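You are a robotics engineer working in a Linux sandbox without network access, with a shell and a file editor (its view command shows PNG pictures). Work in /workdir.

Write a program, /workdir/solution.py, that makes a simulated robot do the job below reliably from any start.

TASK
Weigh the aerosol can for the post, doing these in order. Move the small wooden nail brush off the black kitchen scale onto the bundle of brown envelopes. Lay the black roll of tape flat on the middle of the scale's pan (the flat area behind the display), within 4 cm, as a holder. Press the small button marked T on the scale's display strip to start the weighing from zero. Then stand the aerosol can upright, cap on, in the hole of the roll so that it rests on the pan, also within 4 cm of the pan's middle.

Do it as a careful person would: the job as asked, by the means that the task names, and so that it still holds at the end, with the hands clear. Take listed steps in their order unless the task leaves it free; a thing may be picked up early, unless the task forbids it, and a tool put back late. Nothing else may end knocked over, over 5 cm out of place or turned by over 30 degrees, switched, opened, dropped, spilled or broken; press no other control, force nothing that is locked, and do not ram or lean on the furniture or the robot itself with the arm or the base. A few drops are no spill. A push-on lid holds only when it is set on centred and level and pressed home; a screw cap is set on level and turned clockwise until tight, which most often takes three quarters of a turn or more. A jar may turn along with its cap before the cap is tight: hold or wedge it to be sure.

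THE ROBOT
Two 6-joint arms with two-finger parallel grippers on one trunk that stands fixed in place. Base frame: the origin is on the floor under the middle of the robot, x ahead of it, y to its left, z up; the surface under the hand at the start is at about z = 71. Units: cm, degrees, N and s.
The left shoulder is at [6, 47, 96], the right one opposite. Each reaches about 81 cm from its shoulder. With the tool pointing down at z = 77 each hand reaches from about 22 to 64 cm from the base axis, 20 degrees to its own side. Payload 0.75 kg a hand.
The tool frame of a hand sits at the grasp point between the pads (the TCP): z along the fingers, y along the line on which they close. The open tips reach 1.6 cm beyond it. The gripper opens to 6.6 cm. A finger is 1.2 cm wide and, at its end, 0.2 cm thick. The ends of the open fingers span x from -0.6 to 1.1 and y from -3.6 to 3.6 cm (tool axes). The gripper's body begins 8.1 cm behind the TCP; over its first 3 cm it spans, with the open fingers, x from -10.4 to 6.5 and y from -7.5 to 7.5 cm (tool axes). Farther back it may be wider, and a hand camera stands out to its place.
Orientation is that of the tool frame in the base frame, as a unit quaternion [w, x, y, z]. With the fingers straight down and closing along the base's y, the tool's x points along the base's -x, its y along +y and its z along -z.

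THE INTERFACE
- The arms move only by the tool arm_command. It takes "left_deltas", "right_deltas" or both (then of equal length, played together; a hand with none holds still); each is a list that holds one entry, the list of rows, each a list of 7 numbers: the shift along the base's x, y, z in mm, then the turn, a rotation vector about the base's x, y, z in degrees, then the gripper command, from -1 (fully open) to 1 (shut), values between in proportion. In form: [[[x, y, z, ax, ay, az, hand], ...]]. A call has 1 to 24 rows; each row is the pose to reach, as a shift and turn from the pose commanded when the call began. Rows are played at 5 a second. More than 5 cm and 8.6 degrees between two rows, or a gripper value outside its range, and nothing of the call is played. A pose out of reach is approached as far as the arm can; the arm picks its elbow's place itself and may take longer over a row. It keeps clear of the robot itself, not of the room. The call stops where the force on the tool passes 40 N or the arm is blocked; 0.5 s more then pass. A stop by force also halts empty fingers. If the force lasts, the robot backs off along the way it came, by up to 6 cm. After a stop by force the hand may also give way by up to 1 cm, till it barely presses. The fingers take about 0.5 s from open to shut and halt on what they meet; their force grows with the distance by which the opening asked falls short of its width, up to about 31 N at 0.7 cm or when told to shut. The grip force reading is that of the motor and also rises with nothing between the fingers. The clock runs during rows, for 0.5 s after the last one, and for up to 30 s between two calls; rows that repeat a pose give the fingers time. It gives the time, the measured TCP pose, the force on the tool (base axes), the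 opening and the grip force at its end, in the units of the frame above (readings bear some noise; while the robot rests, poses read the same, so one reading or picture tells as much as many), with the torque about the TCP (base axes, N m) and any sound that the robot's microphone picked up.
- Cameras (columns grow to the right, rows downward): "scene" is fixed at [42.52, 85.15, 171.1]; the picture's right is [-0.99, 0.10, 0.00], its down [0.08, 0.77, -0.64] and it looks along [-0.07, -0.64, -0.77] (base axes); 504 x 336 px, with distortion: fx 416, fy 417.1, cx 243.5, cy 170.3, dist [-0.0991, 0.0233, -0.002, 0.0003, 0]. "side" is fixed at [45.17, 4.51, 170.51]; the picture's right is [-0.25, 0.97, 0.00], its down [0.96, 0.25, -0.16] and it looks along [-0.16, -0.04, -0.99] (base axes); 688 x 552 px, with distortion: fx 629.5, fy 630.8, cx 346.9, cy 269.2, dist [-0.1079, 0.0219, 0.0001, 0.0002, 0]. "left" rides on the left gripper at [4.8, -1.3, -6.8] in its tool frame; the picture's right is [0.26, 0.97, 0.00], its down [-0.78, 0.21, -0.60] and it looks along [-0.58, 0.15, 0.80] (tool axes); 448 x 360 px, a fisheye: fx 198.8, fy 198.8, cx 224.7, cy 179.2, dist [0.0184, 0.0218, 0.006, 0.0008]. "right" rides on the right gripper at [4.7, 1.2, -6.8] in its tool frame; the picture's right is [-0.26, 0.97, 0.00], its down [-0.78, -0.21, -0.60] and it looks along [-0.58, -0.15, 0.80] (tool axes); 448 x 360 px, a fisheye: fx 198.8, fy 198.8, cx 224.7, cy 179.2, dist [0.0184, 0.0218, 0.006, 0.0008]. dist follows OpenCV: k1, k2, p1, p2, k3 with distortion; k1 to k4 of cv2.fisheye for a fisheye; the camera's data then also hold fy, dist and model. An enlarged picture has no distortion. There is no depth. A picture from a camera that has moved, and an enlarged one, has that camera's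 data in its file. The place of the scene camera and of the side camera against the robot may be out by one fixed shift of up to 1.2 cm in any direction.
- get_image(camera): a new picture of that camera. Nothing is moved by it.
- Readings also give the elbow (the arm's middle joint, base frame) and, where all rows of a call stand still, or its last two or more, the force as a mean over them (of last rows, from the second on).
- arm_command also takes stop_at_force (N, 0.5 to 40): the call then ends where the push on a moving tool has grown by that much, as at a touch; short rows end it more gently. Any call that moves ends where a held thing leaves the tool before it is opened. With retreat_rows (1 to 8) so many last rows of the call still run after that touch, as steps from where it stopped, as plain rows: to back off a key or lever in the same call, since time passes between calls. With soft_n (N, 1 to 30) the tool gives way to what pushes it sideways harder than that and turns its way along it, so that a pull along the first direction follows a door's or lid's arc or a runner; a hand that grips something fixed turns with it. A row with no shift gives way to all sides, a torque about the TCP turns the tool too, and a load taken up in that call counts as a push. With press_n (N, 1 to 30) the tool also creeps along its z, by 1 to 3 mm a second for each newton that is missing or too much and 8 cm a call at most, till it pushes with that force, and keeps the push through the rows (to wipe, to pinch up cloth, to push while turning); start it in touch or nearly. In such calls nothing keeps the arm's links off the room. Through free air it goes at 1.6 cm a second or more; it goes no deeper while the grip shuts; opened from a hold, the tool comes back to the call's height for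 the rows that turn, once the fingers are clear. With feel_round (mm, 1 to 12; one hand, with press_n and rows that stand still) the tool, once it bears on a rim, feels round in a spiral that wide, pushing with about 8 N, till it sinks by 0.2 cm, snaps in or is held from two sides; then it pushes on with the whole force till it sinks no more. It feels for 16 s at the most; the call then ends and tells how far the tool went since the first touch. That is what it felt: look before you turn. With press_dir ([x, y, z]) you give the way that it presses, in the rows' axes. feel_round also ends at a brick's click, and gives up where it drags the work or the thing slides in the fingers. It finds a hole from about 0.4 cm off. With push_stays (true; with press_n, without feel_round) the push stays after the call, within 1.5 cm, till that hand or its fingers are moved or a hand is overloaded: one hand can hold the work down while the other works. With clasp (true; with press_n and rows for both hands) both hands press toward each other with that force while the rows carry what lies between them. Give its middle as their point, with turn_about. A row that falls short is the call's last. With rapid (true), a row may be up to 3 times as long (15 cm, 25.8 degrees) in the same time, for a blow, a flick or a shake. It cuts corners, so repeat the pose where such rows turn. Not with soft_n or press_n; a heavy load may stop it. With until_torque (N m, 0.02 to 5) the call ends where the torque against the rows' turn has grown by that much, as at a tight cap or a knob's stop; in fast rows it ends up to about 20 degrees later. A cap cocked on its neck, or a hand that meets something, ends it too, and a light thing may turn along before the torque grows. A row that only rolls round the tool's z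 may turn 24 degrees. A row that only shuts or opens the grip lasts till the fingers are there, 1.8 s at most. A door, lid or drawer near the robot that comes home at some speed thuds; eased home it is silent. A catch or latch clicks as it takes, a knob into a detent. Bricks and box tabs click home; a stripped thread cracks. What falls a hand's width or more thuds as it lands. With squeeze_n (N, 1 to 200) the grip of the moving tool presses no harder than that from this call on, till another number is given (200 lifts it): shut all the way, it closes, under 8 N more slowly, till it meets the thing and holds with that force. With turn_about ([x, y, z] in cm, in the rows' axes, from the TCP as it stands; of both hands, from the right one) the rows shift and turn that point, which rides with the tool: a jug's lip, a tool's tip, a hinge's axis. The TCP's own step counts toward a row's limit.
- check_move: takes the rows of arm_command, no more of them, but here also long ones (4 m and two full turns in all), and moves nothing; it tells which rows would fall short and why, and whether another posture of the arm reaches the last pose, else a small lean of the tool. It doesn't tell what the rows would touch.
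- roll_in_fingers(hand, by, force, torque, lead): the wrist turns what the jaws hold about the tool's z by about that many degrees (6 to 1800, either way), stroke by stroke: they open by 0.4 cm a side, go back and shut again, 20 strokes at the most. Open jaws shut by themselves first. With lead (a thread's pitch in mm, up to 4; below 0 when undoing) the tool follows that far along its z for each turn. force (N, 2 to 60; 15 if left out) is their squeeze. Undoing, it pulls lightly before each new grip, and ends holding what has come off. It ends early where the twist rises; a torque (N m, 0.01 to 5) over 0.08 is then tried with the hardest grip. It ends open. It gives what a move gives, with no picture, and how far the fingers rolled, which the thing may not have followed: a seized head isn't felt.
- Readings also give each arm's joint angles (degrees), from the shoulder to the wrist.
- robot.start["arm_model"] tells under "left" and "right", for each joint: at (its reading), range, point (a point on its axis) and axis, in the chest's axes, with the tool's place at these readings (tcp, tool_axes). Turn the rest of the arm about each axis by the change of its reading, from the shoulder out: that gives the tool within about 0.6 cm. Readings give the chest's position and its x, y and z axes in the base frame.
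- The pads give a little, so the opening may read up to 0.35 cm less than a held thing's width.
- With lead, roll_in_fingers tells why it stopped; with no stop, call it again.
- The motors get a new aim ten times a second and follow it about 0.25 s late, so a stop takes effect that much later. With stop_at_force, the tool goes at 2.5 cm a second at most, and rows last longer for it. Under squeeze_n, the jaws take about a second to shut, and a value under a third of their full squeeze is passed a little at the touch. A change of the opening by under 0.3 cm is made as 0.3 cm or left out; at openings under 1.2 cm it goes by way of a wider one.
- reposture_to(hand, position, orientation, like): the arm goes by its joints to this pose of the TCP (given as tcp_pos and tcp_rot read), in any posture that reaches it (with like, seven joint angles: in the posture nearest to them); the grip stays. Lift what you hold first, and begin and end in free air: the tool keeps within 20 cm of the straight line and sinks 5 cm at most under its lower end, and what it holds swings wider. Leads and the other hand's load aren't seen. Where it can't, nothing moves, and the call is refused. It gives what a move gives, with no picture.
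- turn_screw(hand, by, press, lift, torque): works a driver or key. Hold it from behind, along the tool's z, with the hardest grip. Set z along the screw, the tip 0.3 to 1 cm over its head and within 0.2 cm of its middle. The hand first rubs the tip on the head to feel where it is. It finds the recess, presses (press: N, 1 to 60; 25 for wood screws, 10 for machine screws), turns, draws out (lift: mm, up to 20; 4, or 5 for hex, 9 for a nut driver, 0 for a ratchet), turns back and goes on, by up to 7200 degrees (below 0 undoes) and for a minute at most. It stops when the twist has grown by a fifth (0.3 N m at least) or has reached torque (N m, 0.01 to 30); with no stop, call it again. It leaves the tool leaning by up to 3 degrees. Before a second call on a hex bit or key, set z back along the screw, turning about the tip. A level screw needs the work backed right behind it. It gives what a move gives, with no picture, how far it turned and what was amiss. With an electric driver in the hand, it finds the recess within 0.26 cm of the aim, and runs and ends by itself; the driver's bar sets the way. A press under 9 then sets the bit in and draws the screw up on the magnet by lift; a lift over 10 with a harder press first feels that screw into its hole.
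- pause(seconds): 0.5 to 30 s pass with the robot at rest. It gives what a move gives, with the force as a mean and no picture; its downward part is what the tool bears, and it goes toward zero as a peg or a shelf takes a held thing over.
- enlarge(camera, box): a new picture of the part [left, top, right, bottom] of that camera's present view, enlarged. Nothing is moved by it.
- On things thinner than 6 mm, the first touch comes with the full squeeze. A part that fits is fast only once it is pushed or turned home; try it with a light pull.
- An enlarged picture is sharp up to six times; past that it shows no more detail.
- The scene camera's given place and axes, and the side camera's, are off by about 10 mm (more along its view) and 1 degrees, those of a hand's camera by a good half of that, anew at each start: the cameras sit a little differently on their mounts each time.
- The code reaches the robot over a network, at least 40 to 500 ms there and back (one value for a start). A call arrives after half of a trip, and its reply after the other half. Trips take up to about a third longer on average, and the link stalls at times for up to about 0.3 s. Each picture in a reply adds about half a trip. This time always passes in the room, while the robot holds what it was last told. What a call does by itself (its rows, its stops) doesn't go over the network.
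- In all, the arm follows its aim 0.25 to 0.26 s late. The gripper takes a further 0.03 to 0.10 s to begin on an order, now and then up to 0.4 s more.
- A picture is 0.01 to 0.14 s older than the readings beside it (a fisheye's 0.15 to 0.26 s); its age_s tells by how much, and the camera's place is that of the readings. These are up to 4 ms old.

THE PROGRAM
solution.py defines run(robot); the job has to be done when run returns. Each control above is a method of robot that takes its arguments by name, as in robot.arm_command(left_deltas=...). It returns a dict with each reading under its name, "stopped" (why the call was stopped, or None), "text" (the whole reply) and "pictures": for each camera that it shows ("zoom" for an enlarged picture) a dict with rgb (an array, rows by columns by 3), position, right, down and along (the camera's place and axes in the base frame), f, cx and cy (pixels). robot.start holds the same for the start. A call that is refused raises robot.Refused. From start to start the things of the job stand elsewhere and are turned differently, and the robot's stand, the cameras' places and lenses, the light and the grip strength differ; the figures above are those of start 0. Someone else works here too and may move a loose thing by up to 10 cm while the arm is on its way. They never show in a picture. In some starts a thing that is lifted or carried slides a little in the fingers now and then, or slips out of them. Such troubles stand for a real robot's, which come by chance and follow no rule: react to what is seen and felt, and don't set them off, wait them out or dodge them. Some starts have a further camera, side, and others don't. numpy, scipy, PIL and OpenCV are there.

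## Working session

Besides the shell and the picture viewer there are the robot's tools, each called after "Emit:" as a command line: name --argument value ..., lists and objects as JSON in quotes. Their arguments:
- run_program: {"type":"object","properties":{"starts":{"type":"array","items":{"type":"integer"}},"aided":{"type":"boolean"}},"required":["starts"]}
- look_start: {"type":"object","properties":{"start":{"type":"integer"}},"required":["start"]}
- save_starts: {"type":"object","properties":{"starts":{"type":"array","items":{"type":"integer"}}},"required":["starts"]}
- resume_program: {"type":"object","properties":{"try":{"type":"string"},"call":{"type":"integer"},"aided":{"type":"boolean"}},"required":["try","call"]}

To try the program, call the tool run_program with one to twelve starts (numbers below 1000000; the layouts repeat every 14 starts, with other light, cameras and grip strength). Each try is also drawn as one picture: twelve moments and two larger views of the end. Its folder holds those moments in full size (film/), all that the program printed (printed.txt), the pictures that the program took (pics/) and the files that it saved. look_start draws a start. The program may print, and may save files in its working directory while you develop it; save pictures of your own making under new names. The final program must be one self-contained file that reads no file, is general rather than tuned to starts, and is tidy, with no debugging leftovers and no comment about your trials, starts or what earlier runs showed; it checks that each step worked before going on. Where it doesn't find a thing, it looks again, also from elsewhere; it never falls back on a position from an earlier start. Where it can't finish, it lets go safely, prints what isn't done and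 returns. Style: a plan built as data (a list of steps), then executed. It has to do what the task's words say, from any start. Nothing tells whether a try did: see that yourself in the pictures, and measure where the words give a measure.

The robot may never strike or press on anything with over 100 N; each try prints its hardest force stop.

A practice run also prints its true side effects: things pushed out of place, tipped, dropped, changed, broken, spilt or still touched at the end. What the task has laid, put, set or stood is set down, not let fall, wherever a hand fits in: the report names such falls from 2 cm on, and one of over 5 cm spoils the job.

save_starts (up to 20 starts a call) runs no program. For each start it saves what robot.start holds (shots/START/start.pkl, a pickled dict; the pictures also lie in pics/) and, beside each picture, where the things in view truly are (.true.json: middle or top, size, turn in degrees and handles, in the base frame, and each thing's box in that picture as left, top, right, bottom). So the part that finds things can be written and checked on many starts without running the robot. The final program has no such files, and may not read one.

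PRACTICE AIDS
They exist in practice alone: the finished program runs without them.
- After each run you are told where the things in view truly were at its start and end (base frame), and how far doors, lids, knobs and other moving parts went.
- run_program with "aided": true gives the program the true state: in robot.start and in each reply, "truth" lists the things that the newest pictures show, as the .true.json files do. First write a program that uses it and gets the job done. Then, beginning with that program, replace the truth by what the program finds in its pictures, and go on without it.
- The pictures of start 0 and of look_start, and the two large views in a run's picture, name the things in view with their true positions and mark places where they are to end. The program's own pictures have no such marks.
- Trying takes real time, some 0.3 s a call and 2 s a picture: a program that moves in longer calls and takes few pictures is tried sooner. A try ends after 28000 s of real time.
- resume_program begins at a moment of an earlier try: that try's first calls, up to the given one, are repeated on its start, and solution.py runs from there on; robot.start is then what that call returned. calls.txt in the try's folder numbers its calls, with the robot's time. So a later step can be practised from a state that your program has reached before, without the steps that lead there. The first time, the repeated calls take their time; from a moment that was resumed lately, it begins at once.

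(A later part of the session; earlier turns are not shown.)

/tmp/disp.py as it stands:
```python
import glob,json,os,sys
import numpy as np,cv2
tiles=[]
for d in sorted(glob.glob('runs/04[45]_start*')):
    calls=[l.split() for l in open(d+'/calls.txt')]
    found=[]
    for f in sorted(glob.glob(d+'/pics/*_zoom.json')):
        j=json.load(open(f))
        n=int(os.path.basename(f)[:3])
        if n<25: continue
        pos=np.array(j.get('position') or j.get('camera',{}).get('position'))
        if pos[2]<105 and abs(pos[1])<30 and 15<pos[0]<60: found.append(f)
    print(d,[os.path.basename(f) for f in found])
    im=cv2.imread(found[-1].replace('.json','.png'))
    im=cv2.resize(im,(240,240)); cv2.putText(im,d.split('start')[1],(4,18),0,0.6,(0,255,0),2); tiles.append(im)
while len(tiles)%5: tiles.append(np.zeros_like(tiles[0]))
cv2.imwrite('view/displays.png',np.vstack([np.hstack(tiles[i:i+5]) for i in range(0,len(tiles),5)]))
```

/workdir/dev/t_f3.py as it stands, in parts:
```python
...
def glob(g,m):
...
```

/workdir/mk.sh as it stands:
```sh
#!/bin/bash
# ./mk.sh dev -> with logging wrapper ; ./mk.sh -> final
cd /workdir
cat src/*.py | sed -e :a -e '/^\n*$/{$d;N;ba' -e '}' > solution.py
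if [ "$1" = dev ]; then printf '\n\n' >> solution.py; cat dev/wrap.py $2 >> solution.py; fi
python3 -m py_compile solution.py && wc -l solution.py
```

Emit:
run_program --starts '[230,231,232,233,234,235,236,237,238,239,240,241]' --aided true

```text
start 230: the program ran to its end; ended at 176 s after 121 calls; force stops 0; side effects: none; picture: runs/046_start230/film.png
truly, at the start (base frame, cm): nail brush middle [47.4, 9.7, 74.5], turned -7.0 degrees; bundle of envelopes middle [63.2, 28.8, 71.7], turned 59.0 degrees; duct tape middle [45.4, -16.5, 73.4], turned 50.0 degrees; kitchen scale pan top [48.8, 5.0, 72.8], turned -90.0 degrees; kitchen scale tare button middle [38.4, -0.5, 72.9], slid to -0.0 (shut 0.0, open 0.2); air freshener can middle [67.5, -17.7, 80.7], turned 9.0 degrees; kitchen scale middle [47.0, 5.0, 71.9], turned -90.0 degrees; lid middle [67.5, -17.7, 90.0], turned 9.0 degrees
truly, at the end (base frame, cm): nail brush middle [63.4, 28.7, 74.1], turned -9.0 degrees; bundle of envelopes middle [63.2, 28.8, 71.7], turned 59.0 degrees; duct tape middle [49.0, 4.9, 75.2], turned -10.0 degrees; kitchen scale pan top [48.8, 5.0, 72.8], turned -90.0 degrees; kitchen scale tare button middle [38.4, -0.5, 72.9], slid to -0.0 (shut 0.0, open 0.2); air freshener can middle [48.9, 4.9, 82.5], turned 32.0 degrees; lid middle [48.9, 4.9, 91.8], turned 32.0 degrees
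truly, parts that move: kitchen scale tare button slides from 0 (shut) to 2 (open) mm: -0 at the start, -0 to 2 on the way, -0 at the end; shoe box lid turns from 0 (shut) to 165 (open) degrees: -0 at the start, -0 to -0 on the way, -0 at the end; front short carton flap turns from 0 (shut) to 160 (open) degrees: -0 at the start, -0 to -0 on the way, -0 at the end; left long carton flap turns from 0 (shut) to 160 (open) degrees: 0 at the start, 0 to 0 on the way, 0 at the end; right long carton flap turns from 0 (shut) to 160 (open) degrees: 0 at the start, 0 to 0 on the way, 0 at the end
t 175.5 cpu 26 calls 121 pics 59 troubles 0

start 231: the program ran to its end; ended at 193 s after 119 calls; force stops 0; side effects: none; picture: runs/046_start231/film.png
truly, at the start (base frame, cm): nail brush middle [36.1, -2.3, 74.5], turned -77.0 degrees; bundle of envelopes middle [49.7, 18.8, 71.7], turned 23.0 degrees; duct tape middle [39.6, -25.2, 73.4], turned 40.0 degrees; kitchen scale pan top [43.8, -5.0, 72.8], turned -90.0 degrees; kitchen scale tare button middle [33.4, -10.5, 72.9], slid to -0.0 (shut 0.0, open 0.2); air freshener can middle [60.7, -25.3, 80.7], turned 71.0 degrees; lid middle [60.7, -25.3, 90.0], turned 71.0 degrees; kitchen scale middle [42.0, -5.0, 71.9], turned -90.0 degrees; front short carton flap middle [77.5, -32.1, 85.5], turned to -0.0 degrees (shut 0.0, open 160.0)
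truly, at the end (base frame, cm): nail brush middle [49.7, 18.8, 74.1], turned -40.0 degrees; bundle of envelopes middle [49.7, 18.8, 71.7], turned 23.0 degrees; duct tape middle [43.7, -5.0, 75.2], turned 90.0 degrees; kitchen scale pan top [43.8, -5.0, 72.8], turned -90.0 degrees; kitchen scale tare button middle [33.4, -10.5, 72.9], slid to -0.0 (shut 0.0, open 0.2); air freshener can middle [43.6, -4.7, 82.5], turned 100.0 degrees
truly, parts that move: kitchen scale tare button slides from 0 (shut) to 2 (open) mm: -0 at the start, -0 to 1.4 on the way, -0 at the end; front short carton flap turns from 0 (shut) to 160 (open) degrees: -0 at the start, -0 to -0 on the way, -0 at the end; shoe box lid turns from 0 (shut) to 165 (open) degrees: -0 at the start, -0 to -0 on the way, -0 at the end; left long carton flap turns from 0 (shut) to 160 (open) degrees: 0 at the start, 0 to 0 on the way, 0 at the end; right long carton flap turns from 0 (shut) to 160 (open) degrees: 0 at the start, 0 to 0 on the way, 0 at the end
t 192.2 cpu 27 calls 119 pics 60 troubles 0

start 232: the program ran to its end; ended at 217 s after 125 calls; force stops 0; side effects: none; picture: runs/046_start232/film.png
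truly, at the start (base frame, cm): nail brush middle [45.3, 1.2, 74.5], turned -21.0 degrees; bundle of envelopes middle [57.8, 19.1, 71.7], turned 177.0 degrees; duct tape middle [35.1, -31.2, 73.4], turned -15.0 degrees; kitchen scale pan top [43.8, 0.0, 72.8], turned -90.0 degrees; kitchen scale tare button middle [33.4, -5.5, 72.9], slid to -0.0 (shut 0.0, open 0.2); air freshener can middle [46.5, -27.5, 80.7], turned 0.0 degrees; lid middle [46.5, -27.5, 90.0], turned 0.0 degrees; kitchen scale middle [42.0, 0.0, 71.9], turned -90.0 degrees; front short carton flap middle [77.5, -27.1, 85.5], turned to -0.0 degrees (shut 0.0, open 160.0)
truly, at the end (base frame, cm): nail brush middle [58.5, 19.0, 74.1], turned -9.0 degrees; bundle of envelopes middle [57.8, 19.1, 71.7], turned 177.0 degrees; duct tape middle [43.9, 0.1, 75.2], turned -30.0 degrees; kitchen scale pan top [43.8, 0.0, 72.8], turned -90.0 degrees; kitchen scale tare button middle [33.4, -5.5, 72.9], slid to -0.0 (shut 0.0, open 0.2); air freshener can middle [43.9, 0.2, 82.5], turned 13.0 degrees
truly, parts that move: kitchen scale tare button slides from 0 (shut) to 2 (open) mm: -0 at the start, -0 to 1.1 on the way, -0 at the end; front short carton flap turns from 0 (shut) to 160 (open) degrees: -0 at the start, -0 to -0 on the way, -0 at the end; shoe box lid turns from 0 (shut) to 165 (open) degrees: -0 at the start, -0 to -0 on the way, -0 at the end
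t 216.1 cpu 31 calls 125 pics 63 troubles 0

start 233: the program ran to its end; ended at 180 s after 119 calls; force stops 0; side effects: none; picture: runs/046_start233/film.png
truly, at the start (base frame, cm): nail brush middle [49.4, 0.6, 74.5], turned 175.0 degrees; bundle of envelopes middle [41.3, 21.3, 71.7], turned -56.0 degrees; duct tape middle [32.6, -22.1, 73.4], turned -161.0 degrees; kitchen scale pan top [43.8, -5.0, 72.8], turned -90.0 degrees; kitchen scale tare button middle [33.4, -10.5, 72.9], slid to -0.0 (shut 0.0, open 0.2); air freshener can middle [47.1, -31.0, 80.7], turned 138.0 degrees; lid middle [47.1, -31.0, 90.0], turned 138.0 degrees; kitchen scale middle [42.0, -5.0, 71.9], turned -90.0 degrees
truly, at the end (base frame, cm): nail brush middle [41.4, 21.4, 74.1], turned -93.0 degrees; bundle of envelopes middle [41.3, 21.3, 71.7], turned -56.0 degrees; duct tape middle [43.6, -5.0, 75.2], turned 166.0 degrees; kitchen scale pan top [43.8, -5.0, 72.8], turned -90.0 degrees; kitchen scale tare button middle [33.4, -10.5, 72.9], slid to -0.0 (shut 0.0, open 0.2); air freshener can middle [43.6, -4.7, 82.5], turned 158.0 degrees
truly, parts that move: kitchen scale tare button slides from 0 (shut) to 2 (open) mm: -0 at the start, -0 to 1.6 on the way, -0 at the end; front short carton flap turns from 0 (shut) to 160 (open) degrees: -0 at the start, -0 to -0 on the way, -0 at the end; shoe box lid turns from 0 (shut) to 165 (open) degrees: -0 at the start, -0 to -0 on the way, -0 at the end
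t 179.4 cpu 29 calls 119 pics 58 troubles 0

start 234: the program ran to its end; ended at 206 s after 120 calls; force stops 0; side effects: none; picture: runs/046_start234/film.png
truly, at the start (base frame, cm): nail brush middle [49.1, 9.3, 74.5], turned 46.0 degrees; bundle of envelopes middle [48.0, 30.0, 71.7], turned -166.0 degrees; duct tape middle [33.7, -21.2, 73.4], turned 58.0 degrees; kitchen scale pan top [43.8, 5.0, 72.8], turned -90.0 degrees; kitchen scale tare button middle [33.4, -0.5, 72.9], slid to -0.0 (shut 0.0, open 0.2); air freshener can middle [58.2, -3.6, 80.7], turned -173.0 degrees; lid middle [58.2, -3.6, 90.0], turned -173.0 degrees; kitchen scale middle [42.0, 5.0, 71.9], turned -90.0 degrees
truly, at the end (base frame, cm): nail brush middle [48.2, 30.0, 74.1], turned 89.0 degrees; bundle of envelopes middle [48.0, 30.0, 71.7], turned -166.0 degrees; duct tape middle [43.8, 5.1, 75.2], turned -35.0 degrees; kitchen scale pan top [43.8, 5.0, 72.8], turned -90.0 degrees; kitchen scale tare button middle [33.4, -0.5, 72.9], slid to -0.0 (shut 0.0, open 0.2); air freshener can middle [43.7, 5.3, 82.5], turned -154.0 degrees; lid middle [43.7, 5.3, 91.8], turned -154.0 degrees
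truly, parts that move: kitchen scale tare button slides from 0 (shut) to 2 (open) mm: -0 at the start, -0 to 1.7 on the way, -0 at the end; front short carton flap turns from 0 (shut) to 160 (open) degrees: -0 at the start, -0 to -0 on the way, -0 at the end; shoe box lid turns from 0 (shut) to 165 (open) degrees: -0 at the start, -0 to -0 on the way, -0 at the end; left long carton flap turns from 0 (shut) to 160 (open) degrees: 0 at the start, 0 to 0 on the way, 0 at the end; right long carton flap turns from 0 (shut) to 160 (open) degrees: 0 at the start, 0 to 0 on the way, 0 at the end
t 205.9 cpu 27 calls 120 pics 59 troubles 0

start 235: the program ran to its end; ended at 178 s after 122 calls; force stops 0; side effects: none; picture: runs/046_start235/film.png
truly, at the start (base frame, cm): nail brush middle [46.9, 0.3, 74.5], turned 8.0 degrees; bundle of envelopes middle [48.4, 32.6, 71.7], turned -124.0 degrees; duct tape middle [40.4, -29.3, 73.4], turned -27.0 degrees; kitchen scale pan top [48.8, -5.0, 72.8], turned -90.0 degrees; kitchen scale tare button middle [38.4, -10.5, 72.9], slid to -0.0 (shut 0.0, open 0.2); air freshener can middle [55.4, -22.4, 80.7], turned -36.0 degrees; lid middle [55.4, -22.4, 90.0], turned -36.0 degrees; kitchen scale middle [47.0, -5.0, 71.9], turned -90.0 degrees
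truly, at the end (base frame, cm): nail brush middle [48.6, 32.5, 74.1], turned 108.0 degrees; bundle of envelopes middle [48.5, 32.6, 71.7], turned -124.0 degrees; duct tape middle [48.5, -4.8, 75.2], turned -57.0 degrees; kitchen scale pan top [48.8, -5.0, 72.8], turned -90.0 degrees; kitchen scale tare button middle [38.4, -10.5, 72.9], slid to -0.0 (shut 0.0, open 0.2); air freshener can middle [48.6, -4.7, 82.5], turned -13.0 degrees
truly, parts that move: kitchen scale tare button slides from 0 (shut) to 2 (open) mm: -0 at the start, -0 to 1.5 on the way, -0 at the end; front short carton flap turns from 0 (shut) to 160 (open) degrees: -0 at the start, -0 to -0 on the way, -0 at the end; left long carton flap turns from 0 (shut) to 160 (open) degrees: 0 at the start, 0 to 0 on the way, 0 at the end
t 178.4 cpu 28 calls 122 pics 60 troubles 0

start 236: the program ran to its end; ended at 232 s after 118 calls; force stops 0; side effects: none; picture: runs/046_start236/film.png
truly, at the start (base frame, cm): nail brush middle [36.0, 1.8, 74.5], turned 129.0 degrees; bundle of envelopes middle [46.3, 32.3, 71.7], turned 163.0 degrees; duct tape middle [31.4, -25.3, 73.4], turned -47.0 degrees; kitchen scale pan top [38.8, 5.0, 72.8], turned -90.0 degrees; kitchen scale tare button middle [28.4, -0.5, 72.9], slid to -0.0 (shut 0.0, open 0.2); air freshener can middle [58.2, -8.6, 80.7], turned -10.0 degrees; kitchen scale middle [37.0, 5.0, 71.9], turned -90.0 degrees; lid middle [58.2, -8.6, 90.0], turned -10.0 degrees
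truly, at the end (base frame, cm): nail brush middle [46.7, 32.2, 74.1], turned 161.0 degrees; bundle of envelopes middle [46.4, 32.3, 71.7], turned 163.0 degrees; duct tape middle [38.6, 5.0, 75.2], turned 40.0 degrees; kitchen scale pan top [38.8, 5.0, 72.8], turned -90.0 degrees; kitchen scale tare button middle [28.4, -0.5, 72.9], slid to -0.0 (shut 0.0, open 0.2); air freshener can middle [38.6, 5.1, 82.5], turned 8.0 degrees; lid middle [38.6, 5.1, 91.8], turned 8.0 degrees
truly, parts that move: kitchen scale tare button slides from 0 (shut) to 2 (open) mm: -0 at the start, -0 to 1.7 on the way, -0 at the end; front short carton flap turns from 0 (shut) to 160 (open) degrees: -0 at the start, -0 to -0 on the way, -0 at the end; left long carton flap turns from 0 (shut) to 160 (open) degrees: 0 at the start, 0 to 0 on the way, 0 at the end; right long carton flap turns from 0 (shut) to 160 (open) degrees: 0 at the start, 0 to 0 on the way, 0 at the end; shoe box lid turns from 0 (shut) to 165 (open) degrees: -0 at the start, -0 to -0 on the way, -0 at the end
t 230.8 cpu 29 calls 118 pics 58 troubles 0

start 237: the program ran to its end; ended at 213 s after 123 calls; force stops 0; side effects: none; picture: runs/046_start237/film.png
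truly, at the start (base frame, cm): nail brush middle [42.5, 2.6, 74.5], turned 94.0 degrees; bundle of envelopes middle [59.0, 32.4, 71.7], turned -12.0 degrees; duct tape middle [45.2, -20.4, 73.4], turned -56.0 degrees; kitchen scale pan top [48.8, 5.0, 72.8], turned -90.0 degrees; kitchen scale tare button middle [38.4, -0.5, 72.9], slid to -0.0 (shut 0.0, open 0.2); air freshener can middle [60.7, -18.3, 80.7], turned -110.0 degrees; lid middle [60.7, -18.3, 90.0], turned -110.0 degrees; kitchen scale middle [47.0, 5.0, 71.9], turned -90.0 degrees
truly, at the end (base frame, cm): nail brush middle [59.3, 32.4, 74.1], turned 149.0 degrees; bundle of envelopes middle [59.0, 32.4, 71.7], turned -12.0 degrees; duct tape middle [48.7, 4.9, 75.2], turned 79.0 degrees; kitchen scale pan top [48.8, 5.0, 72.8], turned -90.0 degrees; kitchen scale tare button middle [38.4, -0.5, 72.9], slid to -0.0 (shut 0.0, open 0.2); air freshener can middle [48.6, 4.9, 82.5], turned -88.0 degrees; lid middle [48.6, 4.9, 91.8], turned -88.0 degrees
truly, parts that move: kitchen scale tare button slides from 0 (shut) to 2 (open) mm: -0 at the start, -0 to 1 on the way, -0 at the end; shoe box lid turns from 0 (shut) to 165 (open) degrees: -0 at the start, -0 to -0 on the way, -0 at the end; front short carton flap turns from 0 (shut) to 160 (open) degrees: -0 at the start, -0 to -0 on the way, -0 at the end; left long carton flap turns from 0 (shut) to 160 (open) degrees: 0 at the start, 0 to 0 on the way, 0 at the end; right long carton flap turns from 0 (shut) to 160 (open) degrees: 0 at the start, 0 to 0 on the way, 0 at the end
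t 212.4 cpu 26 calls 123 pics 61 troubles 0

start 238: the program ran to its end; ended at 186 s after 116 calls; force stops 0; side effects: none; picture: runs/046_start238/film.png
truly, at the start (base frame, cm): nail brush middle [38.5, 4.0, 74.5], turned -89.0 degrees; bundle of envelopes middle [46.2, 25.5, 71.7], turned -135.0 degrees; duct tape middle [36.6, -27.3, 73.4], turned -4.0 degrees; kitchen scale pan top [43.8, 0.0, 72.8], turned -90.0 degrees; kitchen scale tare button middle [33.4, -5.5, 72.9], slid to -0.0 (shut 0.0, open 0.2); air freshener can middle [52.4, -18.9, 80.7], turned 127.0 degrees; lid middle [52.4, -18.9, 90.0], turned 127.0 degrees; kitchen scale middle [42.0, 0.0, 71.9], turned -90.0 degrees
truly, at the end (base frame, cm): nail brush middle [46.2, 25.6, 74.1], turned -39.0 degrees; bundle of envelopes middle [46.3, 25.4, 71.7], turned -135.0 degrees; duct tape middle [43.5, -0.1, 75.2], turned 97.0 degrees; kitchen scale pan top [43.8, 0.0, 72.8], turned -90.0 degrees; kitchen scale tare button middle [33.4, -5.5, 72.9], slid to -0.0 (shut 0.0, open 0.2); air freshener can middle [43.4, 0.2, 82.5], turned 147.0 degrees
truly, parts that move: kitchen scale tare button slides from 0 (shut) to 2 (open) mm: -0 at the start, -0 to 1.6 on the way, -0 at the end; shoe box lid turns from 0 (shut) to 165 (open) degrees: -0 at the start, -0 to -0 on the way, -0 at the end; front short carton flap turns from 0 (shut) to 160 (open) degrees: -0 at the start, -0 to -0 on the way, -0 at the end; left long carton flap turns from 0 (shut) to 160 (open) degrees: 0 at the start, 0 to 0 on the way, 0 at the end; right long carton flap turns from 0 (shut) to 160 (open) degrees: 0 at the start, 0 to 0 on the way, 0 at the end
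t 186.1 cpu 27 calls 116 pics 57 troubles 0

start 239: the program ran to its end; ended at 203 s after 122 calls; force stops 0; side effects: none; picture: runs/046_start239/film.png
truly, at the start (base frame, cm): nail brush middle [37.7, 5.4, 74.5], turned -168.0 degrees; bundle of envelopes middle [40.1, 36.8, 71.7], turned 77.0 degrees; duct tape middle [28.4, -30.7, 73.4], turned 110.0 degrees; kitchen scale pan top [38.8, 0.0, 72.8], turned -90.0 degrees; kitchen scale tare button middle [28.4, -5.5, 72.9], slid to -0.0 (shut 0.0, open 0.2); air freshener can middle [47.1, -24.1, 80.7], turned -172.0 degrees; lid middle [47.1, -24.1, 90.0], turned -172.0 degrees; kitchen scale middle [37.0, 0.0, 71.9], turned -90.0 degrees; front short carton flap middle [72.5, -27.1, 85.5], turned to -0.0 degrees (shut 0.0, open 160.0)
truly, at the end (base frame, cm): nail brush middle [39.9, 36.7, 74.1], turned -170.0 degrees; bundle of envelopes middle [40.2, 36.8, 71.7], turned 77.0 degrees; duct tape middle [38.7, -0.1, 75.2], turned -166.0 degrees; kitchen scale pan top [38.8, 0.0, 72.8], turned -90.0 degrees; kitchen scale tare button middle [28.4, -5.5, 72.9], slid to -0.0 (shut 0.0, open 0.2); air freshener can middle [38.6, 0.1, 82.5], turned -148.0 degrees; lid middle [38.6, 0.1, 91.8], turned -148.0 degrees
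truly, parts that move: kitchen scale tare button slides from 0 (shut) to 2 (open) mm: -0 at the start, -0 to 1.1 on the way, -0 at the end; front short carton flap turns from 0 (shut) to 160 (open) degrees: -0 at the start, -0 to -0 on the way, -0 at the end; shoe box lid turns from 0 (shut) to 165 (open) degrees: -0 at the start, -0 to -0 on the way, -0 at the end; left long carton flap turns from 0 (shut) to 160 (open) degrees: 0 at the start, 0 to 0 on the way, 0 at the end; right long carton flap turns from 0 (shut) to 160 (open) degrees: 0 at the start, 0 to 0 on the way, 0 at the end
t 202.3 cpu 29 calls 122 pics 58 troubles 0

start 240: the program ran to its end; ended at 191 s after 128 calls; force stops 0; side effects: none; picture: runs/046_start240/film.png
truly, at the start (base frame, cm): nail brush middle [43.5, -3.1, 74.5], turned 95.0 degrees; bundle of envelopes middle [53.3, 22.5, 71.7], turned -109.0 degrees; duct tape middle [41.4, -29.4, 73.4], turned 97.0 degrees; kitchen scale pan top [48.8, 0.0, 72.8], turned -90.0 degrees; kitchen scale tare button middle [38.4, -5.5, 72.9], slid to -0.0 (shut 0.0, open 0.2); air freshener can middle [69.4, -17.2, 80.7], turned 128.0 degrees; kitchen scale middle [47.0, 0.0, 71.9], turned -90.0 degrees; lid middle [69.4, -17.2, 90.0], turned 128.0 degrees
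truly, at the end (base frame, cm): nail brush middle [53.7, 22.5, 74.1], turned 69.0 degrees; bundle of envelopes middle [53.3, 22.5, 71.7], turned -109.0 degrees; duct tape middle [49.0, 0.3, 75.2], turned 37.0 degrees; kitchen scale pan top [48.8, 0.0, 72.8], turned -90.0 degrees; kitchen scale tare button middle [38.4, -5.5, 72.9], slid to -0.0 (shut 0.0, open 0.2); air freshener can middle [49.0, 0.4, 82.5], turned 146.0 degrees
truly, parts that move: kitchen scale tare button slides from 0 (shut) to 2 (open) mm: -0 at the start, -0 to 1 on the way, -0 at the end; front short carton flap turns from 0 (shut) to 160 (open) degrees: -0 at the start, -0 to -0 on the way, -0 at the end; shoe box lid turns from 0 (shut) to 165 (open) degrees: -0 at the start, -0 to -0 on the way, -0 at the end; left long carton flap turns from 0 (shut) to 160 (open) degrees: 0 at the start, 0 to 0 on the way, 0 at the end; right long carton flap turns from 0 (shut) to 160 (open) degrees: 0 at the start, 0 to 0 on the way, 0 at the end
t 190.8 cpu 27 calls 128 pics 64 troubles 0

start 241: the program ran to its end; ended at 193 s after 121 calls; force stops 0; side effects: none; picture: runs/046_start241/film.png
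truly, at the start (base frame, cm): nail brush middle [47.3, 6.7, 74.5], turned 18.0 degrees; bundle of envelopes middle [60.0, 30.1, 71.7], turned 178.0 degrees; duct tape middle [39.5, -22.8, 73.4], turned 126.0 degrees; kitchen scale pan top [48.8, 5.0, 72.8], turned -90.0 degrees; kitchen scale tare button middle [38.4, -0.5, 72.9], slid to -0.0 (shut 0.0, open 0.2); air freshener can middle [62.7, -19.8, 80.7], turned -17.0 degrees; lid middle [62.7, -19.8, 90.0], turned -17.0 degrees; kitchen scale middle [47.0, 5.0, 71.9], turned -90.0 degrees
truly, at the end (base frame, cm): nail brush middle [60.1, 30.1, 74.1], turned 31.0 degrees; bundle of envelopes middle [60.0, 30.1, 71.7], turned 178.0 degrees; duct tape middle [48.4, 4.8, 75.2], turned -119.0 degrees; kitchen scale pan top [48.8, 5.0, 72.8], turned -90.0 degrees; kitchen scale tare button middle [38.4, -0.5, 72.9], slid to -0.0 (shut 0.0, open 0.2); air freshener can middle [48.4, 5.0, 82.5], turned 16.0 degrees; lid middle [48.4, 5.0, 91.8], turned 16.0 degrees
truly, parts that move: kitchen scale tare button slides from 0 (shut) to 2 (open) mm: -0 at the start, -0 to 1.6 on the way, -0 at the end; shoe box lid turns from 0 (shut) to 165 (open) degrees: -0 at the start, -0 to -0 on the way, -0 at the end; front short carton flap turns from 0 (shut) to 160 (open) degrees: -0 at the start, -0 to -0 on the way, -0 at the end; left long carton flap turns from 0 (shut) to 160 (open) degrees: 0 at the start, 0 to 0 on the way, 0 at the end; right long carton flap turns from 0 (shut) to 160 (open) degrees: 0 at the start, 0 to 0 on the way, 0 at the end
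t 192.8 cpu 27 calls 121 pics 57 troubles 0
```

```bash
cd /workdir && ./mk.sh && md5sum solution.py
```

```text
1596 solution.py
a5f34c51053a397bd8927c5794b87d7f  solution.py
```

Emit:
run_program --starts '[130]'

```text
start 130: the program ran to its end; ended at 245 s after 137 calls; force stops 0; side effects: none; picture: runs/047_start130/film.png
truly, at the start (base frame, cm): nail brush middle [38.8, 10.2, 74.5], turned 14.0 degrees; bundle of envelopes middle [48.3, 31.0, 71.7], turned -159.0 degrees; duct tape middle [33.6, -15.2, 73.4], turned 30.0 degrees; kitchen scale pan top [43.8, 5.0, 72.8], turned -90.0 degrees; kitchen scale tare button middle [33.4, -0.5, 72.9], slid to -0.0 (shut 0.0, open 0.2); air freshener can middle [56.4, -16.1, 80.7], turned 44.0 degrees; lid middle [56.4, -16.1, 90.0], turned 44.0 degrees; kitchen scale middle [42.0, 5.0, 71.9], turned -90.0 degrees; front short carton flap middle [77.5, -22.1, 85.5], turned to -0.0 degrees (shut 0.0, open 160.0)
truly, at the end (base frame, cm): nail brush middle [48.6, 31.0, 74.1], turned 9.0 degrees; bundle of envelopes middle [48.4, 31.0, 71.7], turned -159.0 degrees; duct tape middle [43.7, 5.0, 75.2], turned -42.0 degrees; kitchen scale pan top [43.8, 5.0, 72.8], turned -90.0 degrees; kitchen scale tare button middle [33.4, -0.5, 72.9], slid to -0.0 (shut 0.0, open 0.2); air freshener can middle [43.7, 5.2, 82.5], turned 64.0 degrees; lid middle [43.7, 5.2, 91.8], turned 64.0 degrees
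truly, parts that move: kitchen scale tare button slides from 0 (shut) to 2 (open) mm: -0 at the start, -0 to 2 on the way, -0 at the end; front short carton flap turns from 0 (shut) to 160 (open) degrees: -0 at the start, -0 to -0 on the way, -0 at the end; shoe box lid turns from 0 (shut) to 165 (open) degrees: -0 at the start, -0 to -0 on the way, -0 at the end; left long carton flap turns from 0 (shut) to 160 (open) degrees: 0 at the start, 0 to 0 on the way, 0 at the end; right long carton flap turns from 0 (shut) to 160 (open) degrees: 0 at the start, 0 to 0 on the way, 0 at the end
```

```bash
cd /workdir && sed -i "s#runs/04\[45\]_start\*#runs/047_start*#" /tmp/disp.py && python3 /tmp/disp.py && python3 - <<'EOF'
import cv2,glob,numpy as np
a=cv2.imread('view/displays.png')[:240,:240]
b=cv2.imread(sorted(glob.glob('runs/047_start130/pics/*_scene.png'))[-1])
b=cv2.resize(b,(int(b.shape[1]*400/b.shape[0]),400))
cv2.imwrite('view/last.png',np.hstack([cv2.resize(a,(400,400)),b]))
EOF
md5sum solution.py; cat runs/047_start130/printed.txt
```

```text
runs/047_start130 ['109_zoom.json']
a5f34c51053a397bd8927c5794b87d7f  solution.py
```

View /workdir/view/last.png

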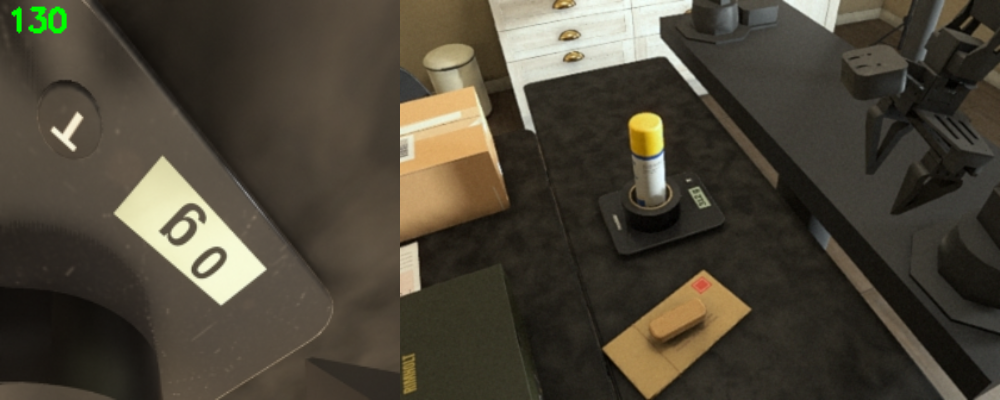

